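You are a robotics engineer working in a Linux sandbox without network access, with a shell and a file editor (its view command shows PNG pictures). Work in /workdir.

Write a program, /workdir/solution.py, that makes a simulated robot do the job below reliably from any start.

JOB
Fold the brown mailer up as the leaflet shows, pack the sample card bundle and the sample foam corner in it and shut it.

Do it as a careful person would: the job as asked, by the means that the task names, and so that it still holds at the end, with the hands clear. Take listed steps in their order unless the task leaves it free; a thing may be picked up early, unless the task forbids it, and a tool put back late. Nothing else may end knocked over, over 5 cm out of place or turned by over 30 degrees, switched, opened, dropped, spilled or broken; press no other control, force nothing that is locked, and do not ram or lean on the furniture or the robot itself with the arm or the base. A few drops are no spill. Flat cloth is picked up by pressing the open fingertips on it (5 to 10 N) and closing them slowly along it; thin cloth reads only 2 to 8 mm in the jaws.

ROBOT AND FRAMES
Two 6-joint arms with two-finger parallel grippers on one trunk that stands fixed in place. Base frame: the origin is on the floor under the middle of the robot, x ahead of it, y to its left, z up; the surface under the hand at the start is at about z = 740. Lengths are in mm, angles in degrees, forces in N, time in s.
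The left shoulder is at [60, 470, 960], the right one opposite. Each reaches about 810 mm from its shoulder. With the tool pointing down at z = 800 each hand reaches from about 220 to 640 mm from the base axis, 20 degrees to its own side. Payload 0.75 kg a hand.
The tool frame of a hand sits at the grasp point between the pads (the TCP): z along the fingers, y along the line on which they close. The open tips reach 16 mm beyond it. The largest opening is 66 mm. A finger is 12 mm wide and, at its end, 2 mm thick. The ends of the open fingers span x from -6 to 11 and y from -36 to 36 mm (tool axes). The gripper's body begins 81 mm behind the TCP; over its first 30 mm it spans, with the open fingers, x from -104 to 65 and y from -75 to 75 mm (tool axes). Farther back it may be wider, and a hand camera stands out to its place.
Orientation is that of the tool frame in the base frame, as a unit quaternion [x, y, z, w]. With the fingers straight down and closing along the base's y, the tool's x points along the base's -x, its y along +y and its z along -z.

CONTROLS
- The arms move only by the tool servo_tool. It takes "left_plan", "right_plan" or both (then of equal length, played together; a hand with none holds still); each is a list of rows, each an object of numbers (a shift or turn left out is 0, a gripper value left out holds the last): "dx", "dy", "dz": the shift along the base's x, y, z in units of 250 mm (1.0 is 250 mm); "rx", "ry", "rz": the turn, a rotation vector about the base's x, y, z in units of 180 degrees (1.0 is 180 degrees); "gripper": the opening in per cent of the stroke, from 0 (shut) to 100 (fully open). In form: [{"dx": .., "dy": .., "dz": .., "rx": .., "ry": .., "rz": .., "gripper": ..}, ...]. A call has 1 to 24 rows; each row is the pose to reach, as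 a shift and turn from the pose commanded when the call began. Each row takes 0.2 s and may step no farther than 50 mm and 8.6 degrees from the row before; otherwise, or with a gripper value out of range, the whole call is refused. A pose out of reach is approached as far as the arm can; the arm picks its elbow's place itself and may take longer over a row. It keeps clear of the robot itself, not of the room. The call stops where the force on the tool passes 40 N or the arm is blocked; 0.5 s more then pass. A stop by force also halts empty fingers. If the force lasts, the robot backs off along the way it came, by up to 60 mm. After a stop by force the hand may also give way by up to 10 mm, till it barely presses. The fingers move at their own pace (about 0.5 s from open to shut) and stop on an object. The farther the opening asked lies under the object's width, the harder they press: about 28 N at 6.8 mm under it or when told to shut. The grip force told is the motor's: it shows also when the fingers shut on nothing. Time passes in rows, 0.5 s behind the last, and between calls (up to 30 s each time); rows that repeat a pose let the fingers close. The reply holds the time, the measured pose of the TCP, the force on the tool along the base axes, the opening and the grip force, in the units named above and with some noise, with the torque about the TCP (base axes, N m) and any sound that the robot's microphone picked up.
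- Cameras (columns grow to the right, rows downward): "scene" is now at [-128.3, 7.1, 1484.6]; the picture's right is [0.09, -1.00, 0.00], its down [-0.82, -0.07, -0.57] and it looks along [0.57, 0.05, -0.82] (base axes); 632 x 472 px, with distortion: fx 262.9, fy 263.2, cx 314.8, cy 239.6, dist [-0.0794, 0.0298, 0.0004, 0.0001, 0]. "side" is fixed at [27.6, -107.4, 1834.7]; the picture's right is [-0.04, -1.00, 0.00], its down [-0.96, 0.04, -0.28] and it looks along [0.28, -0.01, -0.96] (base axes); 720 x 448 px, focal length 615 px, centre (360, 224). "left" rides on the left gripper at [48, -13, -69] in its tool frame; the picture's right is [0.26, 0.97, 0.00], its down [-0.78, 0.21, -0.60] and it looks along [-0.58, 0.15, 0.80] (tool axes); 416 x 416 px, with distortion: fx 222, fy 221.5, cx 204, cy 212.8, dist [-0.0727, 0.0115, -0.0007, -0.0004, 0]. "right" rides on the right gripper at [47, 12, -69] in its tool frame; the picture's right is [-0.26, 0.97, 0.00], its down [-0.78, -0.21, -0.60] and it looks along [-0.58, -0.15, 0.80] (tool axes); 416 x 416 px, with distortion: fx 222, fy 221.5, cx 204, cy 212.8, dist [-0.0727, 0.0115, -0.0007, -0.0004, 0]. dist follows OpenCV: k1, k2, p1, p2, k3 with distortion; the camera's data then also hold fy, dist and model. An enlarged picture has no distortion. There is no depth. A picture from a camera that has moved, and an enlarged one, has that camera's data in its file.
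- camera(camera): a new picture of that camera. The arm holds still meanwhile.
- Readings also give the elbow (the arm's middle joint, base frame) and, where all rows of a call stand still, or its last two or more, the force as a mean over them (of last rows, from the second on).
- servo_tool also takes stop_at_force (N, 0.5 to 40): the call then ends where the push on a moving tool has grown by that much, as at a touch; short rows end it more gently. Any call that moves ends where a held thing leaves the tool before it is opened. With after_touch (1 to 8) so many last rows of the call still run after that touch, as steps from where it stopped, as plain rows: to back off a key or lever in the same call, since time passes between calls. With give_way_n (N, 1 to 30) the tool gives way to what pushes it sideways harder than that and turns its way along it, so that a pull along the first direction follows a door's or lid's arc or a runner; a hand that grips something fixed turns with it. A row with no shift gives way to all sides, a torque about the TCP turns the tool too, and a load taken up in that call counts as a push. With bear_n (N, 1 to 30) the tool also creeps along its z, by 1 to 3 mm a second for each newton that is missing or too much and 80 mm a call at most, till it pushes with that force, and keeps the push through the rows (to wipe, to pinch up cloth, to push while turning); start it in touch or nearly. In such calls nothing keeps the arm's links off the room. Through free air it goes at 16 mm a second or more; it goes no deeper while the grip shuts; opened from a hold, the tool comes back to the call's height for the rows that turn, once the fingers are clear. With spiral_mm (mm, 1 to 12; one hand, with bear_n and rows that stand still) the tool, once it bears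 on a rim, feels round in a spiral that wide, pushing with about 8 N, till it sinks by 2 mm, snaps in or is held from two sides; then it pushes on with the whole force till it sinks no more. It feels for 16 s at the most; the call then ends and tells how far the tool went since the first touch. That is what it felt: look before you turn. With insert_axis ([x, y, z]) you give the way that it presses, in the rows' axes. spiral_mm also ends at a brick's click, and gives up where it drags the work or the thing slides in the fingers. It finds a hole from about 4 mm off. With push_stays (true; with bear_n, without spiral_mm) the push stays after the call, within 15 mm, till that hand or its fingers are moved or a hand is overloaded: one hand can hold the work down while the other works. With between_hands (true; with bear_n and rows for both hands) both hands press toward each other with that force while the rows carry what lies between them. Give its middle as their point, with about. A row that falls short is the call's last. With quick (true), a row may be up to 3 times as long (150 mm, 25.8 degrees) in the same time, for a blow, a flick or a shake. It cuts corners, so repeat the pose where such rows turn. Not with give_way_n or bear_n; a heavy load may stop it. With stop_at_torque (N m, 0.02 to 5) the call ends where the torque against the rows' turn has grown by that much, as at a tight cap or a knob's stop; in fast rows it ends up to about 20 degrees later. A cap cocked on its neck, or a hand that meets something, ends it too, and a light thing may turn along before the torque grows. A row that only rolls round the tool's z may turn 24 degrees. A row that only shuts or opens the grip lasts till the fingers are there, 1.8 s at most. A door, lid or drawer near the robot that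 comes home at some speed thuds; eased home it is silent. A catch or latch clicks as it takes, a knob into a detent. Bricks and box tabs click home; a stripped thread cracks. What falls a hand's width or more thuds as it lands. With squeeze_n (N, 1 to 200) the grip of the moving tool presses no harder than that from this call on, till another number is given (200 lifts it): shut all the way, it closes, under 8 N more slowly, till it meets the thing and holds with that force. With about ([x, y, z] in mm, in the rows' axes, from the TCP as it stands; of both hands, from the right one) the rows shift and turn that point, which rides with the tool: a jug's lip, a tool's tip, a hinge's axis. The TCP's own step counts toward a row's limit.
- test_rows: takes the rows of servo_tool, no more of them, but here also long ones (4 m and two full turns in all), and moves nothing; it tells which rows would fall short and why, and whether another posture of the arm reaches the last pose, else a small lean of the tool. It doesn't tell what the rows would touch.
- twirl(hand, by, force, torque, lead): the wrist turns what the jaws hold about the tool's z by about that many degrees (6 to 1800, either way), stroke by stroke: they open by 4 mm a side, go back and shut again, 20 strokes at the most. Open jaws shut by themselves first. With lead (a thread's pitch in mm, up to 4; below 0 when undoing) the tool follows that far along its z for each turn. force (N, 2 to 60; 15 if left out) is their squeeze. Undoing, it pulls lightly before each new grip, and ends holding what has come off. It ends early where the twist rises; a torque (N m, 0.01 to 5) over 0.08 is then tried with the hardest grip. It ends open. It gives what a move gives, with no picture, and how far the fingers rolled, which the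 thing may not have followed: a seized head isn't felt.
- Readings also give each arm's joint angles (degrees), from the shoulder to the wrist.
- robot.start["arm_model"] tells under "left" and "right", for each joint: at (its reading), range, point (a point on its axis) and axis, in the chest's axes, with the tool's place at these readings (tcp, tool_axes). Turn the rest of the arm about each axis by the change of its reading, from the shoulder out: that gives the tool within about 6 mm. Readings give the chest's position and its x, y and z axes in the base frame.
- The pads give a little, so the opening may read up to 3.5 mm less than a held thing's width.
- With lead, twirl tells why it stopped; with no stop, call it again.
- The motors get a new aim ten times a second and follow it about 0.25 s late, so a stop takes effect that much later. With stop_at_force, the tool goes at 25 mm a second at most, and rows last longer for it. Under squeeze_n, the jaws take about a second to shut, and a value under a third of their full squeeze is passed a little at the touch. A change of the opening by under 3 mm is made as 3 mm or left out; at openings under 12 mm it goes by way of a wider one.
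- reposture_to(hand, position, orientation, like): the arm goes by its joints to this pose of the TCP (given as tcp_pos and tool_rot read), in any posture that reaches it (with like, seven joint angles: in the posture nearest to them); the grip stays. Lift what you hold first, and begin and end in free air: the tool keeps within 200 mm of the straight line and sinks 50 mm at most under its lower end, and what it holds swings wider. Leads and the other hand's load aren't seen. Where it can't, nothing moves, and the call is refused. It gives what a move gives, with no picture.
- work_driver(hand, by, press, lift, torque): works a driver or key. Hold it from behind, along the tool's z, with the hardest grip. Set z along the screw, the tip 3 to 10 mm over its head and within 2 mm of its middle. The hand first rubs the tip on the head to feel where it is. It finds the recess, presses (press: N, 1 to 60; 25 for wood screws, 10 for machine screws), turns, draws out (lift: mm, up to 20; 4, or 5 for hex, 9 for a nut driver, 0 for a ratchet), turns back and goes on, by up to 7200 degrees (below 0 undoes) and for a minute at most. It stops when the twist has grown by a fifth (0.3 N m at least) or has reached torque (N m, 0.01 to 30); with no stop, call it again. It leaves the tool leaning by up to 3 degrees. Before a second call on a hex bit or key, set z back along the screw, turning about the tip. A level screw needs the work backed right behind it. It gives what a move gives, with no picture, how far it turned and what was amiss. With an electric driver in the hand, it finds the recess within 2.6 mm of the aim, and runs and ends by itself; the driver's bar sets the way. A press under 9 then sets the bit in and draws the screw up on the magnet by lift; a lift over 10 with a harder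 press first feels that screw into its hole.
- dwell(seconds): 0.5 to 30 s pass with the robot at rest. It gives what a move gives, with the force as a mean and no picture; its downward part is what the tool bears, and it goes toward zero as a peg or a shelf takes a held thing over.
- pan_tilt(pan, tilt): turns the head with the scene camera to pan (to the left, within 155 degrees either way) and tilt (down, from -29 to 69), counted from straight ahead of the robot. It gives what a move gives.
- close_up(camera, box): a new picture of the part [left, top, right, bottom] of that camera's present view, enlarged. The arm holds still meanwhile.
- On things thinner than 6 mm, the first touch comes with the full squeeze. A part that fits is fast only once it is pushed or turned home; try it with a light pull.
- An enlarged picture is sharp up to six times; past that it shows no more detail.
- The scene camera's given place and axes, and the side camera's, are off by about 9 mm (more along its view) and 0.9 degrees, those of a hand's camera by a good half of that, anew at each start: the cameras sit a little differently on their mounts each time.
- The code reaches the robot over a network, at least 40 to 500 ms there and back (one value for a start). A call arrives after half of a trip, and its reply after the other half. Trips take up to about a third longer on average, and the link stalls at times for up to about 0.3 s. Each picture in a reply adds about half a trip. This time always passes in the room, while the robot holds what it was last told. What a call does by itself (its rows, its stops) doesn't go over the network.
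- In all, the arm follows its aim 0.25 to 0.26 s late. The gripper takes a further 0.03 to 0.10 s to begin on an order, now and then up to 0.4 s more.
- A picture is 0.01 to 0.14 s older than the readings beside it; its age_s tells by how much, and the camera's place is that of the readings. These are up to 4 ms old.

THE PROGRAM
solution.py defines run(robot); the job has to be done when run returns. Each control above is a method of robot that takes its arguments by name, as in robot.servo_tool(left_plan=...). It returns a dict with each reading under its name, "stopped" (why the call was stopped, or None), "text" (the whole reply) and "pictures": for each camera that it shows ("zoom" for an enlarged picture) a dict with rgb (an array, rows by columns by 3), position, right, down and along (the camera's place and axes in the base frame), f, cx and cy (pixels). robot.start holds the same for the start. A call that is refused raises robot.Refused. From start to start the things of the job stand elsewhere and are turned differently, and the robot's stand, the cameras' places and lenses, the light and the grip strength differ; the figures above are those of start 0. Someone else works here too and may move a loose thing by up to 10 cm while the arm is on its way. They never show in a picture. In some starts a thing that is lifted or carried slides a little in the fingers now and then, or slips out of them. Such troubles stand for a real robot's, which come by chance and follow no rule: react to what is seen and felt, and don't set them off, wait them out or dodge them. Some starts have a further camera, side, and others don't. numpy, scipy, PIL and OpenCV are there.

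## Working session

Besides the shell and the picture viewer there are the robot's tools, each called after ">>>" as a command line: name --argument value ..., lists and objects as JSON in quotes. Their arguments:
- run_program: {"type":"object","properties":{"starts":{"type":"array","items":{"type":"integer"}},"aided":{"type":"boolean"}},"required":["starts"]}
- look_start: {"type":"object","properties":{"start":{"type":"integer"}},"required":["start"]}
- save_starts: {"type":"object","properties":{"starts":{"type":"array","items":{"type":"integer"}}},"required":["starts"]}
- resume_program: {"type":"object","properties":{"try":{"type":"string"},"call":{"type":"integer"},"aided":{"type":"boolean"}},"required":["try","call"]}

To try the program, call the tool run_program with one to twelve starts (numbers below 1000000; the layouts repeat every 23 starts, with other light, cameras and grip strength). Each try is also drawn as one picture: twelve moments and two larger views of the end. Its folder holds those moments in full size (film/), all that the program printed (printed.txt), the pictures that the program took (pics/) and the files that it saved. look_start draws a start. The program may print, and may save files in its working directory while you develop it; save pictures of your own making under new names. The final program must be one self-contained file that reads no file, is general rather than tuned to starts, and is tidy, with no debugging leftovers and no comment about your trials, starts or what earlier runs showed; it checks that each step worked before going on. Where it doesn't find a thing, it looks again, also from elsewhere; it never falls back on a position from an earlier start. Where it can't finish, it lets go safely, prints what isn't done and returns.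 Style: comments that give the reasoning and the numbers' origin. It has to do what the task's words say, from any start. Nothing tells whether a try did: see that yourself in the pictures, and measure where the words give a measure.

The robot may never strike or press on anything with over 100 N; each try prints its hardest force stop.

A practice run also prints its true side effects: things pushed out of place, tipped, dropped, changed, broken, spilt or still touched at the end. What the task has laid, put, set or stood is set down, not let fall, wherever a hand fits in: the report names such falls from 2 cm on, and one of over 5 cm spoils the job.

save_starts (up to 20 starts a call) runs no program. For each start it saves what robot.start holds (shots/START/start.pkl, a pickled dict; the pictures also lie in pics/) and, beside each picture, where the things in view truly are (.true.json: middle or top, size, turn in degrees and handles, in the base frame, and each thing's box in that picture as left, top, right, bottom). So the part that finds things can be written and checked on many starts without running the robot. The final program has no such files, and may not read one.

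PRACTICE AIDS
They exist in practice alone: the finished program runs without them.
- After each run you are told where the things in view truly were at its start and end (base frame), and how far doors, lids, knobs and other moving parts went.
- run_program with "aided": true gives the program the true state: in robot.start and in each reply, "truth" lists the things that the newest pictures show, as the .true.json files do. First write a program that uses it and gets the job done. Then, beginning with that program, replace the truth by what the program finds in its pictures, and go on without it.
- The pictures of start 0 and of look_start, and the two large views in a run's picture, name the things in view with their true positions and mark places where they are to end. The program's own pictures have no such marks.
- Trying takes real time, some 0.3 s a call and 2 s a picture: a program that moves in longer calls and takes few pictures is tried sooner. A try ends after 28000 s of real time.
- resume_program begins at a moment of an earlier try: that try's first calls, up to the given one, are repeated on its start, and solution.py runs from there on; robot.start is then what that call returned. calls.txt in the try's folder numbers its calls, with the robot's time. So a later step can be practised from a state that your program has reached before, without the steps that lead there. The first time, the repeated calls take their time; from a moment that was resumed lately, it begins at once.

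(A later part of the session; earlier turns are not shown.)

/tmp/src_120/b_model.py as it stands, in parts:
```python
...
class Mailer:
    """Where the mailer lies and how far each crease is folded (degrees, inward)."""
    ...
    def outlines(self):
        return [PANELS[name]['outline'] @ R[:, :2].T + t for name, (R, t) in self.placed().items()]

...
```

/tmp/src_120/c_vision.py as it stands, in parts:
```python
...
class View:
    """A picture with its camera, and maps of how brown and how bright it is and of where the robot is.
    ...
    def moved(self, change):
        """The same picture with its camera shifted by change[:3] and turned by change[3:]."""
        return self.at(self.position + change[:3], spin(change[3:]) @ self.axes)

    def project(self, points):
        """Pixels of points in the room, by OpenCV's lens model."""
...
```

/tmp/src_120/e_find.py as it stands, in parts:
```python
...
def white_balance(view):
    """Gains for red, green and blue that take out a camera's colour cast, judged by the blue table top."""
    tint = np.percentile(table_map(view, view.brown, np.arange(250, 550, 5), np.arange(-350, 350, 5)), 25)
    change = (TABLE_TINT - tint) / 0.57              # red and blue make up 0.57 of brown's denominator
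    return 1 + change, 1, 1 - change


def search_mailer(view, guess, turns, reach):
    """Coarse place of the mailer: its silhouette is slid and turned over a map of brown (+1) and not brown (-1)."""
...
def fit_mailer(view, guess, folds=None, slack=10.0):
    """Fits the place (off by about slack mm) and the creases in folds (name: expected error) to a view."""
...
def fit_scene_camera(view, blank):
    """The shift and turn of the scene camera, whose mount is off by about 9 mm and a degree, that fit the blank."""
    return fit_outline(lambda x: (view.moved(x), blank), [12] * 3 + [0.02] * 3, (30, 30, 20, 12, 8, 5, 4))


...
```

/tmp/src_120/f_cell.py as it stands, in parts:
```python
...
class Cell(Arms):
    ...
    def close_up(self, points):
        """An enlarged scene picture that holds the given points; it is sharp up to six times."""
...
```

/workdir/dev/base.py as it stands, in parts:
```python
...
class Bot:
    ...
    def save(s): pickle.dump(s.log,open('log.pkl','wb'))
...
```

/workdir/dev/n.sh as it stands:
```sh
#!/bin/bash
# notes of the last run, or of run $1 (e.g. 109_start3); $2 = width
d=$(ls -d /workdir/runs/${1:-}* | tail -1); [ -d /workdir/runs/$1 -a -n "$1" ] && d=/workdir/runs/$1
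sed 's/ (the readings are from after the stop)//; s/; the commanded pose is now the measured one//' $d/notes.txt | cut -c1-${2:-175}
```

>>> run_program --starts '[405]' --aided true

```text
start 405: the program ran to its end; ended at 856 s after 493 calls; force stops 1, the hardest at 40 N; side effects: none; picture: runs/121_start405/film.png
truly, at the start (base frame, mm): brown mailer middle [353.0, -128.0, 741.0], turned -121.0 degrees; sample card bundle middle [412.0, 150.0, 748.0], turned -54.0 degrees; brown mailer inside top [356.0, -130.0, 743.0], turned -121.0 degrees; sample foam corner middle [412.0, -426.0, 748.0], turned 9.0 degrees; brown mailer right lid wing middle [449.0, -308.0, 741.0], turned to 0.0 degrees (shut 90.0, open 0.0); brown mailer right back ear middle [368.0, -271.0, 741.0], turned to 0.0 degrees (shut 90.0, open 0.0); brown mailer left front ear middle [337.0, 15.0, 741.0], turned to -0.0 degrees (shut 90.0, open 0.0); brown mailer right inner wall middle [253.0, -294.0, 741.0], turned to 0.0 degrees (shut 90.0, open 0.0); brown mailer right wall top middle [271.0, -265.0, 741.0], turned to 0.0 degrees (shut 90.0, open 0.0); brown mailer lid middle [503.0, -217.0, 741.0], turned to -0.0 degrees (shut 90.0, open 0.0); brown mailer right outer wall middle [289.0, -235.0, 741.0], turned to -0.0 degrees (shut 90.0, open 0.0); brown mailer front wall middle [278.0, -83.0, 741.0], turned to 0.0 degrees (shut 90.0, open 0.0); brown mailer tuck flap middle [574.0, -260.0, 741.0], turned to -0.0 degrees (shut 90.0, open 0.0); brown mailer back wall middle [429.0, -173.0, 741.0], turned to -0.0 degrees (shut 90.0, open 0.0); brown mailer left outer wall middle [417.0, -20.0, 741.0], turned to -0.0 degrees (shut 90.0, open 0.0); brown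 mailer left wall top middle [435.0, 9.0, 741.0], turned to 0.0 degrees (shut 90.0, open 0.0)
truly, at the end (base frame, mm): brown mailer middle [381.0, 5.0, 742.0], turned -89.0 degrees; sample card bundle middle [373.0, 399.0, 748.0], turned -30.0 degrees; brown mailer inside top [385.0, 5.0, 743.0], turned -89.0 degrees; sample foam corner middle [412.0, -426.0, 748.0], turned 9.0 degrees; brown mailer left inner wall middle [376.0, 197.0, 753.0], turned to 21.2 degrees (shut 90.0, open 0.0); brown mailer left wall top middle [377.0, 165.0, 742.0], turned to 0.1 degrees (shut 90.0, open 0.0); brown mailer left lid wing middle [437.0, 111.0, 860.0], turned to 14.8 degrees (shut 90.0, open 0.0); brown mailer left outer wall middle [378.0, 130.0, 742.0], turned to 0.0 degrees (shut 90.0, open 0.0); brown mailer right lid wing middle [449.0, -99.0, 859.0], turned to -2.8 degrees (shut 90.0, open 0.0); brown mailer left front ear middle [346.0, 93.0, 773.0], turned to 93.1 degrees (shut 90.0, open 0.0); brown mailer right wall top middle [383.0, -85.0, 804.0], turned to 94.9 degrees (shut 90.0, open 0.0); brown mailer left back ear middle [412.0, 99.0, 773.0], turned to 81.1 degrees (shut 90.0, open 0.0); brown mailer right front ear middle [351.0, -86.0, 773.0], turned to 89.5 degrees (shut 90.0, open 0.0); brown mailer right outer wall middle [384.0, -89.0, 773.0], turned to 89.6 degrees (shut 90.0, open 0.0); brown mailer right inner wall middle [383.0, -82.0, 773.0], turned to 85.4 degrees (shut 90.0, open 0.0); brown mailer right back ear middle [416.0, -84.0, 773.0], turned to 89.5 degrees (shut 90.0, open 0.0)
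truly, parts that move: brown mailer right lid wing turns from 90 (shut) to 0 (open) degrees: 0 at the start, -2.8 to 0.3 on the way, -2.8 at the end; brown mailer right back ear turns from 90 (shut) to 0 (open) degrees: 0 at the start, -2.2 to 155.8 on the way, 89.5 at the end; brown mailer left front ear turns from 90 (shut) to 0 (open) degrees: -0 at the start, -38.8 to 166.9 on the way, 93.1 at the end; brown mailer right inner wall turns from 90 (shut) to 0 (open) degrees: 0 at the start, 0 to 128.2 on the way, 85.4 at the end; brown mailer right wall top turns from 90 (shut) to 0 (open) degrees: 0 at the start, -3.3 to 95.1 on the way, 94.9 at the end; brown mailer lid turns from 90 (shut) to 0 (open) degrees: -0 at the start, -11.8 to 49.1 on the way, -1.7 at the end; brown mailer right outer wall turns from 90 (shut) to 0 (open) degrees: -0 at the start, -0.1 to 90.5 on the way, 89.6 at the end; brown mailer front wall turns from 90 (shut) to 0 (open) degrees: 0 at the start, -0.4 to 149.7 on the way, 87.9 at the end
```

```bash
cd /workdir; dev/n.sh 121_start405 190 | tail -42; cat src/b_model.py | sed -n 1,115p
```

```text
  97 l[-75,32,6] w0 F[2,3,25] r[87,-52,34] w55 F[2,-1,1] | lfe=93 rfe=105 [395,4,-89,0] 
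  130 l[-75,32,6] w0 F[3,2,25] r[71,-47,33] w28 F[3,-1,1] | front=88 lfe=93 rfe=135 [395,4,-89,0] 
  pinched l[-75,32,6] w0 F[2,3,25] r[59,-51,33] w11 F[2,-1,0] | front=89 lfe=93 rfe=168 [397,4,-88,0] 
#341 look 397 8 -87 (+2 +3 -0 t0) rfe=94/91 
    drag (-125, -15, 5) (125, -15, 5)
#351 look 349 8 -92 (+2 +2 +0 t0)  
  50 l[-75,31,7] w0 F[0,1,26] r[122,43,33] w0 F[0,2,0] | back=50 lfe=93 rbe=54 [348,5,-92,0] 
  125 l[-75,31,7] w0 F[1,1,26] r[69,46,38] w0 F[3,-2,1] | lfe=93 rbe=132 [348,5,-92,0] 
  150 l[-75,30,7] w0 F[1,1,26] r[55,54,29] w0 F[2,-2,1] | lfe=93 rbe=156 [348,5,-92,0] 
#372 look 349 8 -92 (+2 +2 +0 t0) rbe=80/80 
  50 l[-124,43,33] w0 F[0,1,-2] r[22,-2,4] w0 F[1,-1,29] | back=49 lbe=52 lfe=93 [347,6,-92,0] 
  125 l[-70,47,39] w0 F[-2,-2,1] r[22,-2,4] w0 F[0,0,27] | lbe=131 lfe=93 [347,6,-92,0] 
  150 l[-56,56,28] w0 F[-2,-2,2] r[22,-2,4] w0 F[2,0,28] | lbe=157 lfe=93 [348,6,-92,0] 
#394 look 347 6 -92 (+1 +2 +0 t0) lbe=81/81 
CK ears 394
    drag (-125, -15, 5) (125, 35, 5)
#404 look 389 8 -88 (+1 +3 +1 t0)  
  under l[-12,1,4] w0 F[7,6,26] r[160,1,19] w40 F[1,-1,1] | lfe=93 ri=25 ro=4 rt=4 [387,5,-89,0] 
  raised l[-12,1,4] w0 F[7,5,25] r[134,3,42] w46 F[4,0,-2] | lfe=93 ro=26 [387,5,-89,0] 
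  raised l[-12,1,4] w0 F[7,5,25] r[112,3,56] w61 F[1,0,-3] | lfe=93 ro=41 [387,6,-89,0] 
  raised l[-12,1,3] w0 F[6,6,24] r[87,3,73] w66 F[1,1,-3] | lfe=93 ro=72 [387,6,-89,0] 
#427 look 387 10 -88 (+1 +3 +1 t0) ro=32/32 
#428 look 387 10 -88 (+1 +3 +1 t0) back=44/nan 
  gripped l[-90,51,39] w2 F[0,0,10] | flap=0 lbe=90 lfe=93 [386,7,-89,0] 
  clamped l[-92,18,21] w2 F[-2,-4,25] | back=90 flap=0 lbe=89 lfe=93 lw=10 lid=-9 rbe=85 [382,8,-87,0] 
  roll 74 l[-93,18,18] w2 F[-2,-2,26] r[79,11,67] w41 F[2,-1,2] | back=92 lbe=89 lfe=93 lw=10 rbe=89 ri=78 ro=88 rt=11 [382,8,-87,0] 
  roll 61 l[-93,18,18] w2 F[-1,-3,27] r[76,13,56] w38 F[3,-2,6] | back=92 lbe=88 lfe=93 lw=12 rbe=90 ri=103 ro=90 rt=11 [382,8,-87,0] 
STOP 444 stopped in row 4 (right hand): the held thing left the tool
  roll 89 l[-93,18,19] w2 F[-1,-2,25] r[85,13,49] w14 F[-3,3,10] | back=92 lbe=89 lfe=93 lw=12 rbe=90 rfe=90 ri=128 ro=90 rt=30 [382,8,-88,0] 
  over l[95,-36,82] w0 F[-2,-1,2] r[90,11,46] w8 F[-1,1,10] | back=88 flap=0 lfe=93 lid=-2 rbe=90 ri=121 ro=90 rt=58 [382,8,-88,1]  c[-389, -3, 8] yaw58 t0 f[437, 13, 8] yaw97 t0
  eased l[95,-34,74] w0.0 F[-2,-1,28] r[91,11,43] w9.2 F[-3,3,5] g4 | 90.0 70.0 110.1 foot u86.9 z1.6 b82 f82 [382,7,-89,0]
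  opened l[95,-36,73] w0.0 F[2,0,28] r[91,11,45] w20.2 F[1,0,-1] g0 | 90.4 72.9 106.2 foot u85.7 z1.3 b83 f83 [382,7,-89,0]
  pressed 25 l[95,-36,71] w0.0 F[1,1,28] r[91,11,45] w20.2 F[0,1,-2] g0 | 90.4 77.4 101.8 foot u85.7 z0.7 b83 f83 [382,7,-89,0]
HEARD 462 click, click
  pressed 28 l[95,-37,71] w0.0 F[3,2,34] r[91,11,46] w20.2 F[-1,1,-1] g0 | 90.4 79.5 99.8 foot u85.7 z0.5 b83 f83 [382,7,-89,0]
#472 look 383 9 -88 (+1 +1 +1 t0) rw=1/-3 ~ rt=90/79 ri=90/100
#475 look 375 15 -91 (-7 +7 -2 t0) rw=87/-3 ~ rt=0/79 ro=32/90 ri=16/100 rbe=80/90
#480 look 365 45 -97 (-17 +37 -8 t0) rw=84/-3 ~ rt=39/79 ro=50/90 ri=71/100 rbe=80/90
#485 look 383 10 -88 (+1 +2 +1 t0) rw=0/-3 ~ rt=2/79 ro=50/90 ri=64/100 rbe=80/90
    misfits 0.0 174.88 180.38 38.38
#493 look 383 6 -88 (+2 +1 +1 t0)  
CK right 493
# ---------------------------------------------------------------- the mailer
# Mailer frame: origin under the middle of the base, X along it to the right, Y toward the lid.
BOARD = 3.0                          # thickness
HALF_X, HALF_Y = 93.2, 56.6          # creases of the side walls and of the front and back wall


def make_panels():
    """The flat blank's panels as measured on it: parent, crease and outline; 'cut' lists the free edges.

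    A side wall is double: 'outer' stands up, the narrow 'top' passes over the ears, and 'inner' comes down behind them.
    """
    panels = {}

    def add(name, parent, crease, outward, outline, cut):
        panels[name] = dict(parent=parent, crease=np.array([*crease, BOARD / 2]), axis=np.cross([*outward, 0], UP),
                            outline=np.array(outline, float), cut=cut)

    def add_side(hand, name, parent, x, outline, cut):
        s = SIDE[hand]
        add(f'{hand} {name}', parent, (s * x, 0), (s, 0), [(s * a, b) for a, b in outline], cut)

    def arc(x, y, r, first, last, n):
        return [(x + r * np.cos(a), y + r * np.sin(a)) for a in np.radians(np.linspace(first, last, n))]

    add('base', None, (0, 0), (1, 0), [(-93.2, -56.6), (93.2, -56.6), (93.2, 56.6), (-93.2, 56.6)], [])
    add('front', 'base', (0, -56.6), (0, -1),
        [(-90, -56.6), (-90, -119)] + arc(0, -119, 11, 180, 0, 5) + [(90, -119), (90, -56.6)], range(1, 7))
    add('back', 'base', (0, 56.6), (0, 1), [(90, 56.6), (90, 119.5), (-90, 119.5), (-90, 56.6)], [])
    add('lid', 'back', (0, 119.5), (0, 1), [(82, 119.5), (82, 229), (-82, 229), (-82, 119.5)], [])
    add('flap', 'lid', (0, 229), (0, 1),
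        [(78, 229)] + arc(58, 267, 20, 0, 90, 4) + arc(-58, 267, 20, 90, 180, 4) + [(-78, 229)], range(9))
    for hand in HANDS:
        add_side(hand, 'outer', 'base', 93.2, [(93.2, -58), (156.3, -58), (156.3, 58), (93.2, 58)], [0, 2])
        add_side(hand, 'top', f'{hand} outer', 156.3, [(156.3, -54), (163.1, -54), (163.1, 54), (156.3, 54)], [])
        add_side(hand, 'inner', f'{hand} top', 163.1,
                 [(163.1, -54)] + [(225.4, y) for y in (-51, -42, -18, 18, 42, 51)] + [(163.1, 54)], [0, 1, 3, 5, 6])
        for t, wall in ((-1, 'front'), (1, 'back')):
            add_side(hand, f'{wall} ear', wall, 90,
                     [(90, t * 59.5), (143, t * 59.5), (143, t * 101), (118, t * 115), (90, t * 117)], range(4))
        add_side(hand, 'wing', 'lid', 82,
                 [(82, 121.5), (100, 126), (116, 136), (129, 151), (137, 168), (137, 203), (82, 223)], range(6))
    return panels


PANELS = make_panels()


def carried(name):
    """A panel and all that hang on it."""
    names = [name]
    for other, panel in PANELS.items():
        if panel['parent'] in names:
            names.append(other)
    return names


class Mailer:
    """Where the mailer lies and how far each crease is folded (degrees, inward)."""

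    def __init__(self, x, y, yaw, folds=None):
        self.x, self.y, self.yaw = x, y, yaw
        self.folds = {name: 0.0 for name in PANELS if name != 'base'} | (folds or {})

    def but(self, folds=None):
        """The same mailer with some creases folded otherwise."""
        return Mailer(self.x, self.y, self.yaw, self.folds | (folds or {}))

    def toward(self, goal, part):
        """The same mailer slid part of the way to another place."""
        return Mailer(self.x + part * (goal.x - self.x), self.y + part * (goal.y - self.y),
                      self.yaw + part * wrap(goal.yaw - self.yaw), self.folds)

    def off(self, other):
        """The larger of the shift and of what the turn makes at the side walls, in mm."""
        return max(np.hypot(other.x - self.x, other.y - self.y), 120 * np.radians(abs(wrap(other.yaw - self.yaw))))

    def near(self, other, shift, turn):
        return np.hypot(other.x - self.x, other.y - self.y) < shift and abs(wrap(other.yaw - self.yaw)) < turn

    def rolled(self, hand):
        """Whether a double wall is rolled in, which takes two right angles."""
        return self.folds[f'{hand} top'] + self.folds[f'{hand} inner'] > 160

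    @property
    def boxed(self):
        """With both double walls rolled in, the front half is rigid and gives the place whatever the lid does."""
        return all(map(self.rolled, HANDS))

    @property
    def axes(self):
        return yawed(self.yaw)

    def world(self, point):
        return np.asarray(point, float) @ self.axes.T + [self.x, self.y, 0]

    def local(self, point):
        return (np.asarray(point, float) - [self.x, self.y, 0]) @ self.axes

    def placed(self):
        """For each panel the rotation and shift that carry it from the flat blank into the room."""
        out = {'base': (self.axes, np.array([self.x, self.y, 0.0]))}
        for name, fold in self.folds.items():
            panel = PANELS[name]
            R, t = out[panel['parent']]
            Q = spin(panel['axis'] * np.radians(fold))
            out[name] = (R @ Q, t + R @ (panel['crease'] - Q @ panel['crease']))
        return out

    def outlines(self):
        return [PANELS[name]['outline'] @ R[:, :2].T + t for name, (R, t) in self.placed().items()]

    def on(self, name, x, y):
        """Mailer-frame place of the point of a panel that lies at x, y in the flat blank."""
        R, t = self.placed()[name]
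        return self.local(R @ [x, y, BOARD / 2] + t)
```

```bash
cd /workdir; cat src/e_find.py | sed -n 1,150p; cat runs/120_start405/pics/465_zoom.json; ls runs/120_start405/pics | head -40 | tr '\n' ' '
```

```text
# ---------------------------------------------------------------- finding things
TABLE_TINT = -0.082                  # how brown the table top is in white light
DECK_X, DECK_Z = 185, 93             # front edge and top of the robot's own deck
THICK = 17.0                         # height of both things to be packed
BLUE, CARD, WHITE = (85, 110, 140), (170, 135, 90), (215, 215, 210)


def table_map(view, image, xs, ys, height=0.0):
    """An image of the view laid out on a level plane: rows follow xs, columns follow ys."""
    grid = np.stack([*np.meshgrid(xs, ys, indexing='ij'), np.full((len(xs), len(ys)), height)], -1)
    pixels = view.project(grid)
    return sample(image, pixels) * (view.inside(pixels) if image.ndim == 2 else view.inside(pixels)[..., None])


def white_balance(view):
    """Gains for red, green and blue that take out a camera's colour cast, judged by the blue table top."""
    tint = np.percentile(table_map(view, view.brown, np.arange(250, 550, 5), np.arange(-350, 350, 5)), 25)
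    change = (TABLE_TINT - tint) / 0.57              # red and blue make up 0.57 of brown's denominator
    return 1 + change, 1, 1 - change


def search_mailer(view, guess, turns, reach):
    """Coarse place of the mailer: its silhouette is slid and turned over a map of brown (+1) and not brown (-1)."""
    cell, half = 4.0, 100
    count = int(reach / cell) + half
    xs, ys = (middle + cell * np.arange(-count, count + 1) for middle in (guess.x, guess.y))
    evidence = table_map(view, view.evidence(), xs, ys)
    evidence[xs < DECK_X + 30] = 0                   # the deck hides the near part
    best, rim = (-np.inf, None), np.ones((9, 9), np.uint8)
    for turn in turns:
        shape = np.zeros((2 * half + 1, 2 * half + 1), np.uint8)
        for outline in Mailer(guess.x, guess.y, guess.yaw + turn, guess.folds).outlines():
            rays = outline - view.position
            corners = (view.position - rays * view.position[2] / rays[:, 2:])[:, :2] - [guess.x, guess.y]
            cv2.fillPoly(shape, [np.round(corners[:, ::-1] / cell + half).astype(np.int32)], 1)
        # A rim of the opposite sign keeps the shape from settling inside something larger, such as the door.
        weights = 2.0 * shape - cv2.dilate(shape, rim)
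        if guess.boxed:                              # neither the contents nor the lid count
            toward_lid = cell * np.tensordot(yawed(guess.yaw + turn)[:2, 1], np.indices(shape.shape) - half, 1)
            weights = (weights - cv2.erode(shape, rim)) * (toward_lid < 60)
            weights /= np.abs(weights).sum()
        scores = cv2.matchTemplate(evidence, weights.astype(np.float32), cv2.TM_CCORR)
        _, score, _, (column, row) = cv2.minMaxLoc(scores)
        if score > best[0]:
            best = (score, Mailer(xs[row + half], ys[column + half], wrap(guess.yaw + turn), guess.folds))
    return best[1]


def fit_mailer(view, guess, folds=None, slack=10.0):
    """Fits the place (off by about slack mm) and the creases in folds (name: expected error) to a view."""
    folds = folds or {}

    def changed(x):
        return Mailer(guess.x + x[0], guess.y + x[1], guess.yaw + x[2],
                      guess.folds | {name: guess.folds[name] + d for name, d in zip(folds, x[3:])})

    reaches = [max(4, round(slack * view.scale(guess) * k)) for k in (2, 2, 1.2, 0.7)] + [4, 4]
    return changed(fit_outline(lambda x: (view, changed(x)), [slack, slack, slack / 3, *folds.values()], reaches)[0])


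def fit_scene_camera(view, blank):
    """The shift and turn of the scene camera, whose mount is off by about 9 mm and a degree, that fit the blank."""
    return fit_outline(lambda x: (view.moved(x), blank), [12] * 3 + [0.02] * 3, (30, 30, 20, 12, 8, 5, 4))


def fit_lid(views, box):
    """The folds of the lid and of what hangs on it whose silhouettes agree best with some views: coarse, then fine."""
    maps = [view.evidence() / view.scale(box) ** 2 for view in views]

    def merit(mailer):
        """In mm^2; where the pictures cannot tell, 2 mm^2 for each degree keep a fold as expected."""
        agreed = sum(float((view.covered(mailer.outlines()) * evidence).sum()) for view, evidence in zip(views, maps))
        return agreed - 2 * sum(abs(mailer.folds[name] - box.folds[name]) for name in carried('lid')[1:])

    best = box
    for lids, flaps in ((range(-12, 91, 6), range(0, 106, 15)), (range(-4, 5, 2), range(-10, 11, 5))):
        lid, flap = (0, 0) if best is box else (best.folds['lid'], best.folds['flap'])
        best = max((best.but({'lid': min(lid + a, 91), 'flap': flap + b}) for a in lids for b in flaps), key=merit)
        for wing in ('left wing', 'right wing'):
            best = max((best.but({wing: angle}) for angle in (box.folds[wing], *range(-20, 71, 10))), key=merit)
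    return best


def hull_of(mask, least):
    """Convex outline, as rows and columns, of those patches of a map that have at least so many cells."""
    patches = cv2.findContours(cv2.morphologyEx(mask.astype(np.uint8), cv2.MORPH_OPEN, np.ones((3, 3), np.uint8)),
                               cv2.RETR_EXTERNAL, cv2.CHAIN_APPROX_SIMPLE)[0]
    patches = [patch for patch in patches if cv2.contourArea(patch) > least]
    return cv2.convexHull(np.vstack(patches))[:, 0, ::-1].copy() if patches else np.zeros((1, 2), np.int32)


def depth_in(outline, points):
    """How far each point lies inside a polygon (below zero: outside)."""
    outline, points = np.asarray(outline, np.float32), np.atleast_2d(points)[:, :2]
    return np.array([cv2.pointPolygonTest(outline, (float(x), float(y)), True) for x, y in points])


# The gripper's rail, its two cameras, the wrist and the roots of the fingers, each as the least and the greatest
# corner of a box in the tool frame.
HAND_BOXES = np.array([[(-25, -77, -110), (25, 77, -81)], [(30, -30, -105), (68, 30, -62)],
                       [(-104, -23, -150), (-25, 23, -95)], [(-30, -30, -220), (30, 30, -110)],
                       [(-18, -20, -81), (23, 20, -30)]], float)
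HAND_CORNERS = np.array([corner for box in HAND_BOXES for corner in itertools.product(*box.T)])


def off_hand(way, points):
    """Least distance of some points from the body of a hand."""
    local = ((points - way.p) @ way.R)[:, None]
    return np.linalg.norm(np.maximum(HAND_BOXES[:, 0] - local, local - HAND_BOXES[:, 1]).clip(0), axis=2).min()


class Room:
    """The table top and the leaflet that stands on it, as outlines from above."""

    def __init__(self, view, blank):
        cell, origin = 5.0, np.array([180.0, -800.0])
        xs, ys = origin[0] + cell * np.arange(160), origin[1] + cell * np.arange(320)
        brown, robot = table_map(view, view.brown, xs, ys), table_map(view, view.robot, xs, ys)
        blue = brown < 0.55 * TABLE_TINT
        table = cv2.boxPoints(cv2.minAreaRect(hull_of(blue, 400)))
        bare = cv2.fillConvexPoly(np.zeros(blue.shape, np.uint8), np.int32(table[:, ::-1]), 1)
        for outline in blank.outlines():
            corners = (outline[:, :2] - origin) / cell
            cv2.fillPoly(bare, [np.int32(corners[:, ::-1].round())], 0)
        # The leaflet is what covers the table without being blue or brown and is larger than the foam corner.
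        white = (cv2.erode(bare, np.ones((9, 9))) > 0) & (np.abs(brown - 0.035) < 0.06) & (robot < 0.5)
        self.table, self.leaflet = origin + cell * table, origin + cell * hull_of(white & (xs > 250)[:, None], 250)

    def off_leaflet(self, points):
        """Distance of points from the leaflet, which leans back by a fifth of its height."""
        points = np.atleast_2d(points)
        away = points[:, :2] / np.linalg.norm(points[:, :2], axis=1, keepdims=True)
        return -depth_in(self.leaflet, points[:, :2] - 0.2 * points[:, 2:] * away).max()

    def clearance(self, way):
        """How far a hand stays from the leaflet and from the robot's deck."""
        corners = way.p + HAND_CORNERS @ way.R.T
        return min(self.off_leaflet(corners), (corners[:, ::2] - [DECK_X, DECK_Z]).max(1).min())

    def misfit(self, view, mailer):
        """The area in cm^2, within 45 mm of the mailer's silhouette, where picture and model clearly disagree."""
        scale, shape = view.scale(mailer), view.covered(mailer.outlines())
        table, leaflet = (view.covered([outline @ np.eye(2, 3)]) for outline in (self.table, self.leaflet))
        outside, inside = (cv2.distanceTransform(mask, cv2.DIST_L2, 3) / scale for mask in (1 - shape, shape))
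        extra = (outside > 5) & (outside < 45) & (table > leaflet) & (view.brown > 0.09)
        missing = (inside > 5) & (view.brown < 0.5 * TABLE_TINT)
        return ((extra | missing) & (view.robot < 0.1)).sum() / (10 * scale) ** 2


def block(x0, x1, y0, y1):
{"position": [-122.5, -22.6, 1495.5], "right": [-0.2579, -0.9662, 0.0], "down": [-0.7169, 0.1914, -0.6704], "along": [0.6477, -0.1729, -0.742], "f": 916.1, "cx": 525.9, "cy": 155.7, "age_s": 0.024}000_left.json 000_left.png 000_right.json 000_right.png 000_scene.json 000_scene.png 000_side.json 000_side.png 003_scene.json 003_scene.png 004_scene.json 004_scene.png 005_zoom.json 005_zoom.png 007_left.json 007_left.png 010_left.json 010_left.png 012_left.json 012_left.png 014_left.json 014_left.png 017_left.json 017_left.png 019_left.json 019_left.png 022_left.json 022_left.png 024_left.json 024_left.png 026_left.json 026_left.png 029_left.json 029_left.png 032_right.json 032_right.png 035_right.json 035_right.png 037_right.json 037_right.png 
```

```bash
cd /workdir; cat src/c_vision.py; cat dev/lib.py
```

```text
# ---------------------------------------------------------------- pictures
class View:
    """A picture with its camera, and maps of how brown and how bright it is and of where the robot is.

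    Brown is red less blue over the brightness, which a shadow hardly changes: it is 0.14 on the board, 0 on grey and
    white, and -0.08 on the blue table top. The thresholds on it lie between these.
    """

    def __init__(self, picture, gains=(1, 1, 1)):
        self.data = picture
        self.position = picture['position'] - TABLE
        self.axes = Rotation.from_matrix(np.c_[picture['right'], picture['down'], picture['along']]).as_matrix()
        self.rgb = cv2.GaussianBlur(picture['rgb'] * np.float32(gains), (0, 0), 0.7)
        self.size = np.array(self.rgb.shape[1::-1])
        self.bright = self.rgb.sum(2)
        self.brown = (self.rgb[..., 0] - self.rgb[..., 2]) / (self.bright + 60)
        # The robot is black or dark grey, while board and table keep their tint in a shadow.
        dark = (self.bright < 130) | ((self.bright < 260) & (np.ptp(self.rgb, axis=2) < 0.04 * self.bright + 3))
        dark &= (self.brown > -0.045) & (self.brown < 0.07)
        kernel = np.ones((5, 5), np.uint8)
        wide = cv2.morphologyEx(dark.astype(np.uint8), cv2.MORPH_OPEN, kernel)      # thin dark lines are edges
        self.robot = cv2.dilate(wide, kernel).astype(np.float32)

    def at(self, position, axes):
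        """The same picture with its camera in another pose."""
        view = object.__new__(View)
        view.__dict__.update(self.__dict__, position=position, axes=axes)
        return view

    def moved(self, change):
        """The same picture with its camera shifted by change[:3] and turned by change[3:]."""
        return self.at(self.position + change[:3], spin(change[3:]) @ self.axes)

    def project(self, points):
        """Pixels of points in the room, by OpenCV's lens model."""
        d = (np.asarray(points, float) - self.position) @ self.axes
        depth = np.maximum(d[..., 2], 0.4 * np.linalg.norm(d, axis=-1))     # keeps what is behind out of the picture
        x, y = d[..., 0] / depth, d[..., 1] / depth
        if 'dist' in self.data:
            k1, k2, p1, p2, k3 = self.data['dist']
            r2 = x * x + y * y
            gain = 1 + r2 * (k1 + r2 * (k2 + r2 * k3))
            x, y = (x * gain + 2 * p1 * x * y + p2 * (r2 + 2 * x * x),
                    y * gain + 2 * p2 * x * y + p1 * (r2 + 2 * y * y))
        f = self.data['f']
        return np.stack([self.data['cx'] + f * x, self.data['cy'] + self.data.get('fy', f) * y], -1)

    def scale(self, mailer):
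        """Pixels per mm at the mailer."""
        return self.data['f'] / np.linalg.norm(self.position - mailer.world([0, 0, 0]))

    def evidence(self):
        """+1 where the picture is brown, -1 where it is not, and 0 on the robot."""
        return np.clip((self.brown - 0.06) / 0.05, -1, 1) * (1 - self.robot)

    def covered(self, outlines):
        """The pixels that some polygons in the room cover."""
        mask = np.zeros(self.brown.shape, np.uint8)
        for points in outlines:
            cv2.fillPoly(mask, [np.int32(self.project(points).round())], 1)
        return mask

    def inside(self, pixels):
        return ((pixels > 2) & (pixels < self.size - 3)).all(-1)


def sample(image, pixels):
    """An image's values at a grid of pixels, which need not be whole ones."""
    pixels = pixels.astype(np.float32)
    return cv2.remap(image, pixels[..., 0], pixels[..., 1], cv2.INTER_LINEAR, borderMode=cv2.BORDER_REPLICATE)


def make_edges(spacing=4.0):
    """Points along all panel edges: panel number, place in the flat blank, outward direction, is it a cut edge."""
    rows = []
    for number, panel in enumerate(PANELS.values()):
        corners = panel['outline']
        sense = np.sign(cv2.contourArea(corners.astype(np.float32), True))
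        for i, (a, b) in enumerate(zip(corners, np.roll(corners, -1, 0))):
            along, count = unit(b - a), max(1, int(np.linalg.norm(b - a) / spacing))
            outward = sense * along[1], -sense * along[0], 0
            for part in (np.arange(count) + 0.5) / count:
                rows.append([number, *(a + part * (b - a)), BOARD / 2, *outward, i in panel['cut']])
    rows = np.array(rows, float)
    return rows[:, 0].astype(int), rows[:, 1:4], rows[:, 4:7], rows[:, 7] > 0


EDGE_PANEL, EDGE_PLACE, EDGE_OUTWARD, EDGE_CUT = make_edges()


def edge_points(mailer, eye):
    """The edge points in the room, their outward directions, and their panels' normals toward the eye.

    They lie on the face that is turned to the eye, but on an upright wall on its outside, which makes the outline.
    """
    placed = list(mailer.placed().values())
    R = np.array([p[0] for p in placed])[EDGE_PANEL]
    points = np.einsum('nij,nj->ni', R, EDGE_PLACE) + np.array([p[1] for p in placed])[EDGE_PANEL]
    normal = R[:, :, 2] * np.sign(((eye - points) * R[:, :, 2]).sum(1))[:, None]
    face = np.where(np.abs(R[:, 2:, 2]) < 0.4, -R[:, :, 2], normal)
    return points + face * BOARD / 2, np.einsum('nij,nj->ni', R, EDGE_OUTWARD), normal


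def first_hit(mailer, eye, points):
    """For the rays from the eye through the points: the first panel met (or -1), and how far beyond the point."""
    rays = points - eye
    nearest, panel_hit = np.full(len(points), np.inf), np.full(len(points), -1)
    for number, (name, (R, t)) in enumerate(mailer.placed().items()):
        origin, d = (eye - t) @ R, rays @ R
        reach = (BOARD / 2 - origin[2]) / np.where(np.abs(d[:, 2]) < 1e-9, 1e-9, d[:, 2])
        x, y = (origin[:2] + reach[:, None] * d[:, :2]).T[..., None]
        # A point is inside the outline if a line from it crosses an odd number of edges.
        (ax, ay), (bx, by) = PANELS[name]['outline'].T, np.roll(PANELS[name]['outline'], -1, 0).T
        crossing = ((ay > y) != (by > y)) & (x < ax + (y - ay) * (bx - ax) / (by - ay + 1e-9))
        hit = (crossing.sum(1) % 2 == 1) & (reach > 0) & (reach < nearest)
        nearest[hit], panel_hit[hit] = reach[hit], number
    return panel_hit, (nearest - 1) * np.linalg.norm(rays, axis=1)


def seen_edges(view, mailer):
    """The edge points that the view should show: numbers, pixels, outward picture directions, is it the outline."""
    points, outward, normal = edge_points(mailer, view.position)
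    pixels = view.project(points)
    along = view.project(points + np.cross(normal, outward)) - pixels
    across = np.c_[along[:, 1], -along[:, 0]] / (np.linalg.norm(along, axis=1, keepdims=True) + 1e-9)
    across *= np.sign(((view.project(points + outward) - pixels) * across).sum(1))[:, None]
    ray = points - view.position
    ray /= np.linalg.norm(ray, axis=1, keepdims=True)
    front, depth = first_hit(mailer, view.position, points - 2 * outward)
    unhidden, edge_on = (front == EDGE_PANEL) | (depth > -BOARD), np.abs((ray * normal).sum(1)) <= 0.06
    chosen = np.flatnonzero(view.inside(pixels) & unhidden & ~edge_on & (np.linalg.norm(along, axis=1) > 0.05))
    # An edge belongs to the outline if no panel shows 5 mm beside it.
    behind = first_hit(mailer, view.position, points + 5 * across @ view.axes[:, :2].T)[0]
    return chosen, pixels[chosen], across[chosen], behind[chosen] < 0


def find_outline(view, pixels, across, reach):
    """Looks across the expected outline, up to reach pixels, for the step from brown to not brown.

    Returns the pixels found, which of them are real steps, and which of the expected ones the robot does not hide.
    """
    steps = np.arange(-reach - 1.5, reach + 1.6, 0.5)
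    line = pixels[:, None] + across[:, None] * steps[:, None]
    brown = sample(view.brown, line)
    free = (sample(view.robot, line) < 0.1) & view.inside(line)
    fall, steps = (brown[:, :-6] - brown[:, 6:]) * free[:, 3:-3], steps[3:-3]
    # From board to table the fall is 0.22; of two such steps the nearer one wins, and a third of one still counts.
    merit = np.minimum(fall, 0.25) * (1 - 0.3 * np.abs(steps) / reach) + 0.1 * fall
    best = merit.argmax(1).clip(2, len(steps) - 3)
    near = np.take_along_axis(fall, best[:, None] + np.arange(-2, 3), 1)
    weight = near.clip(0) ** 4 + 1e-12
    offset = steps[best] + 0.5 * weight @ np.arange(-2, 3) / weight.sum(1)
    found = (near[:, 2] > 0.07) & (near[:, 0] > 0) & (near[:, 4] > 0)
    return pixels + across * offset[:, None], found, free[:, len(steps) // 2 + 3]


def fit_outline(scene, spread, reaches):
    """Fits parameters so that the model's outline lies on the pictured one, searching less far in each round.

    scene(parameters) gives the view and the mailer; spread is how far each parameter may be expected to be from
    zero. Returns the parameters, their information matrix, the number of outline points that agree, and their share.
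    """
    spread = np.asarray(spread, float)
    x, prior = np.zeros(len(spread)), np.diag(spread ** -2)
    for reach in reaches:
        view, mailer = scene(x)
        chosen, pixels, across, outline = seen_edges(view, mailer)
        if mailer.boxed:
            outline &= EDGE_PLACE[chosen, 1] < 25
        if outline.sum() < 10:
            return x, prior, 0, 0.0
        target, found, free = find_outline(view, pixels[outline], across[outline], reach)
        chosen, target, across = chosen[outline][found], target[found], across[outline][found]

        def misses(parameters):
            v, m = scene(parameters)
            return ((v.project(edge_points(m, v.position)[0][chosen]) - target) * across).sum(1)

        miss = misses(x)
        slope = np.stack([(misses(x + d) - miss) / d.sum() for d in np.diag(spread / 100)], 1)
        step = np.zeros(len(x))
        for k in range(5):
            # Cauchy weights with a shrinking scale: stray matches count less and less. Neighbouring points err
            # alike, so each counts a quarter.
            scale = max(reach / (2 + 2 * k), 0.6)
            weight = 0.25 / (scale ** 2 + (miss + slope @ step) ** 2)
            information = slope.T @ (slope * weight[:, None]) + prior
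            step = -np.linalg.solve(information, slope.T @ (weight * miss) + prior @ x)
        x = x + step
    agree = int((np.abs(miss + slope @ step) < 1.5).sum())
    return x, information, agree, agree / max(free.sum(), agree, 1)


def contrast(view, scale):
    """Structure tensor (xx, xy, yy) of the colours' logarithms, per mm; scale is in pixels per mm."""
    logs = cv2.GaussianBlur(np.log(view.rgb + 20), (0, 0), 0.5 * scale)
    dy, dx = np.gradient(logs * scale, axis=(0, 1))
    return cv2.GaussianBlur(np.dstack([(dx * dx).mean(2), (dx * dy).mean(2), (dy * dy).mean(2)]), (0, 0), scale)


def edge_support(view, tensor, mailer, name):
    """How well the picture bears out the free edges and the outline of a panel and of what hangs on it.

    Board in front of board shows only as a change of shade, so sharpness counts as well as the step in brown. Each
    point may earn as much as it may lose, which gives a pose that shows more edges no advantage.
    """
    chosen, pixels, across, outline = seen_edges(view, mailer)
    keep = np.isin(EDGE_PANEL[chosen], [list(PANELS).index(n) for n in carried(name)]) & (EDGE_CUT[chosen] | outline)
    if not keep.any():
        return 0.0
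    pixels, (nx, ny), outline = pixels[keep, None], across[keep].T, outline[keep]
    xx, xy, yy = sample(tensor, pixels)[:, 0].T
    sharp = np.sqrt(np.maximum(xx * nx * nx + 2 * xy * nx * ny + yy * ny * ny, 0))
    gap = across[keep, None] * 3.5 * view.scale(mailer)
    inner, outer = sample(view.brown, pixels - gap)[:, 0], sample(view.brown, pixels + gap)[:, 0]
    support = np.minimum(sharp / 0.06, 1) - 0.5 + outline * (np.clip((inner - outer) / 0.12, 0, 1) - 0.5)
    return float((support - (inner < 0.04)) @ (sample(view.robot, pixels)[:, 0] < 0.1))
import glob,pickle,sys,time
for _f in sorted(glob.glob('/workdir/src/*.py')): exec(compile(open(_f).read(),_f,'exec'))
np.set_printoptions(precision=1,suppress=True,linewidth=200)
```

```bash
cd /workdir/dev; cat > offl.py <<'E'
"""Offline views of a run of the built program."""
from lib import *
import json
from PIL import Image, ImageDraw
def load(run,n,kind='zoom'):
    b='/workdir/runs/%s/pics/%03d_%s'%(run,n,kind); d=json.load(open(b+'.json'))
    d={k:(np.array(v) if isinstance(v,list) else v) for k,v in d.items()}; d['rgb']=np.array(Image.open(b+'.png').convert('RGB')); return d
def cell(run):
    ov=View(load(run,3,'scene')); g=white_balance(ov)
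    guess=search_mailer(View(load(run,4,'scene'),g),Mailer(350,0,0),range(0,360,4),260)
    v=View(load(run,5),g); blank=fit_mailer(v,guess); err=fit_scene_camera(v,blank)[0]
    return g,err,blank
def draw(v,m,k=2):
    im=Image.fromarray(v.data['rgb']).resize(tuple(v.size*k)); d=ImageDraw.Draw(im)
    for o in m.outlines():
        p=(v.project(o)+0.5)*k; d.line([tuple(x) for x in np.vstack([p,p[:1]])],fill='red')
    return im
E
cat > t80.py <<'E'
from offl import *
run='120_start405'; g,err,blank=cell(run); print(err,blank.x,blank.y,blank.yaw)
F={'front':83,'back':46,'left front ear':90,'right front ear':88,'left back ear':80,'right back ear':79,'left inner':22,'right inner':22,'left wing':14,'lid':-8}
ims=[]
for n,o in ((445,0),(465,32),(466,32),(486,20),(495,20),(519,15),(543,12),(591,10)):
    v=View(load(run,n),g).moved(err); best=None
    for o0 in (o-8,o,o+8):
        m=search_mailer(v,Mailer(390,7,-88,F|{'right outer':o0}),range(-8,9,4),40)
        for _ in range(2): m=fit_mailer(v,m,{'back':5,'lid':5,'flap':5,'right outer':10,'right inner':10,'left inner':8},5)
        print(n,'%.0f %.0f %.0f'%(m.x,m.y,m.yaw),{k:round(m.folds[k]) for k in('right outer','right inner','left inner','back')},m.on('right inner',225.4,0))
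    ims.append(draw(v,m,1))
W,H=ims[0].size; o=Image.new('RGB',(W*3,H*2))
for i,im in enumerate(ims[:6]): o.paste(im,(i%3*W,i//3*H))
o.save('/tmp/o.png')
E
python3 t80.py; cd ..; ./dev/n.sh 121_start405 190 | grep -n "look\|bitten\|tilted" | head -60
```

```text
[-4.9 15.7  6.6 -0.  -0.  -0. ] 355.74442111009165 -94.86733243533467 -119.71615953702454
445 391 39 -88 {'right outer': -1, 'right inner': 20, 'left inner': 20, 'back': 44} [222.1  -0.   20.4]
445 391 39 -88 {'right outer': -1, 'right inner': 20, 'left inner': 20, 'back': 44} [222.   -0.   20.4]
445 391 39 -88 {'right outer': -1, 'right inner': 20, 'left inner': 20, 'back': 44} [222.1   0.   20.4]
465 389 41 -88 {'right outer': 30, 'right inner': 25, 'left inner': 20, 'back': 44} [188.5  -0.   88.4]
465 389 41 -88 {'right outer': 30, 'right inner': 25, 'left inner': 20, 'back': 44} [188.5  -0.   88.4]
465 389 41 -88 {'right outer': 30, 'right inner': 25, 'left inner': 20, 'back': 44} [188.5   0.   88.4]
466 389 41 -88 {'right outer': 30, 'right inner': 25, 'left inner': 20, 'back': 44} [188.5   0.   88.4]
466 389 41 -88 {'right outer': 31, 'right inner': 25, 'left inner': 20, 'back': 44} [188.5   0.   88.5]
466 389 41 -88 {'right outer': 30, 'right inner': 25, 'left inner': 20, 'back': 44} [188.5   0.   88.5]
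486 388 42 -89 {'right outer': 17, 'right inner': 25, 'left inner': 20, 'back': 53} [207.1   0.   62.5]
486 388 42 -89 {'right outer': 17, 'right inner': 25, 'left inner': 20, 'back': 53} [207.1  -0.   62.4]
486 388 42 -89 {'right outer': 17, 'right inner': 25, 'left inner': 20, 'back': 53} [207.1  -0.   62.5]
495 388 42 -89 {'right outer': 17, 'right inner': 24, 'left inner': 20, 'back': 53} [207.1   0.   62.5]
495 388 42 -89 {'right outer': 17, 'right inner': 24, 'left inner': 20, 'back': 53} [207.1   0.   62.5]
495 388 42 -89 {'right outer': 17, 'right inner': 24, 'left inner': 20, 'back': 53} [207.1   0.   62.5]
519 389 42 -88 {'right outer': 9, 'right inner': 24, 'left inner': 20, 'back': 53} [214.5   0.   46.3]
519 389 42 -88 {'right outer': 9, 'right inner': 24, 'left inner': 20, 'back': 53} [214.5   0.   46.3]
519 389 42 -88 {'right outer': 9, 'right inner': 24, 'left inner': 20, 'back': 53} [214.5   0.   46.4]
543 389 41 -86 {'right outer': 9, 'right inner': 24, 'left inner': 20, 'back': 53} [214.7   0.   45.9]
543 389 41 -86 {'right outer': 9, 'right inner': 24, 'left inner': 20, 'back': 53} [214.7  -0.   45.9]
543 389 41 -86 {'right outer': 9, 'right inner': 24, 'left inner': 20, 'back': 53} [214.7  -0.   45.8]
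591 392 40 -87 {'right outer': 9, 'right inner': 24, 'left inner': 20, 'back': 53} [214.9   0.   45.3]
591 392 40 -87 {'right outer': 9, 'right inner': 24, 'left inner': 19, 'back': 53} [214.9  -0.   45.3]
591 392 40 -87 {'right outer': 9, 'right inner': 24, 'left inner': 20, 'back': 53} [214.9   0.   45.3]
6:#73 look 353 -125 -120 (+0 +3 +1 t0)  
9:#86 look 359 35 -84 (-1 +2 +1 t0)  
11:#97 look 350 104 -68 (+0 +3 +0 t0)  
13:#108 look 341 110 -66 (-0 +3 +0 t0)  
16:    bitten 49.8 0.3 [ 1.8 -5.6 22.8]
17:#122 look 339 112 -66 (+1 +3 +1 t0) front=-5/-0 
20:    bitten 65.3 11.3 [ 2.  -3.3 25. ]
21:    tilted 50.0 0.0 [ 0.4 -0.3 14.5]
22:#138 look 338 115 -66 (+0 +3 -0 t0) front=5/11 
25:    bitten 62.9 11.1 [ 2.8 -3.6 25.2]
26:    tilted 57.6 11.6 [-1.1  1.8 20. ]
27:#156 look 338 118 -66 (+0 +4 +1 t0) front=26/32 
29:    bitten 56.6 11.3 [ 2.3 -3.9 19. ]
30:    tilted 50.7 10.8 [-3.2  2.7 16.6]
31:#174 look 338 117 -67 (+0 +3 +0 t0) lw=21/20 
37:#204 look 325 115 -62 (+0 +2 -0 t0) back=50/54 
40:#214 look 394 14 -84 (+1 +2 +0 t0)  
42:#224 look 394 6 -88 (+0 +3 -0 t0)  
45:    bitten 65.2 10.7 [-0.2 -2.  23.9]
46:    tilted 60.6 11.3 [-1.2  1.6 17.5]
47:#241 look 394 7 -88 (+1 +3 +0 t0) li=20/21 
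49:    bitten 64.7 12.6 [-2.1 -0.3 23.3]
50:    tilted 49.9 0.1 [ 2.4  2.3 12.6]
51:#258 look 395 8 -88 (+1 +3 +0 t0) ri=16/17 
57:#287 look 396 7 -88 (+1 +3 -0 t0) front=80/nan ~ lfe=0/-16 rfe=0/-16
63:#314 look 396 7 -88 (+2 +3 +1 t0) lfe=98/93 ~ rfe=0/-16
68:#341 look 397 8 -87 (+2 +3 -0 t0) rfe=94/91 
70:#351 look 349 8 -92 (+2 +2 +0 t0)  
74:#372 look 349 8 -92 (+2 +2 +0 t0) rbe=80/80 
78:#394 look 347 6 -92 (+1 +2 +0 t0) lbe=81/81 
81:#404 look 389 8 -88 (+1 +3 +1 t0)  
86:#427 look 387 10 -88 (+1 +3 +1 t0) ro=32/32 
87:#428 look 387 10 -88 (+1 +3 +1 t0) back=44/nan 
100:#472 look 383 9 -88 (+1 +1 +1 t0) rw=1/-3 ~ rt=90/79 ri=90/100
101:#475 look 375 15 -91 (-7 +7 -2 t0) rw=87/-3 ~ rt=0/79 ro=32/90 ri=16/100 rbe=80/90
102:#480 look 365 45 -97 (-17 +37 -8 t0) rw=84/-3 ~ rt=39/79 ro=50/90 ri=71/100 rbe=80/90
103:#485 look 383 10 -88 (+1 +2 +1 t0) rw=0/-3 ~ rt=2/79 ro=50/90 ri=64/100 rbe=80/90
105:#493 look 383 6 -88 (+2 +1 +1 t0)  
```

```bash
cd /workdir; cat > solution.py <<'E'
import numpy as np
def show(r,tag):
    T={t['name'][13:]:t for t in r.get('truth') or []}
    print(tag,{k:v.get('now') for k,v in T.items() if k.startswith('right') and 'now' in v},[ (t['centre'],t['yaw']) for t in r.get('truth') or [] if t['name']=='brown mailer'])
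def run(robot):
    s=robot.start; print(s['right_tcp_pos'],s['right_tool_rot'],s['right_force'],s['left_tcp_pos'],s['left_force'])
    box=[260,190,420,310]
    show(robot.close_up(camera='scene',box=box),'start'); show(robot.camera(camera='right'),'hand')
    for k in range(4):
        r=robot.servo_tool(right_plan=[{'dy':(i+1)*5/250,'dz':(i+1)*1.7/250} for i in range(3)])
        print(r['right_tcp_pos'],r['right_force'],r['stopped'])
        show(robot.close_up(camera='scene',box=box),'step %d'%k)
E
```

```text
(no output)
```

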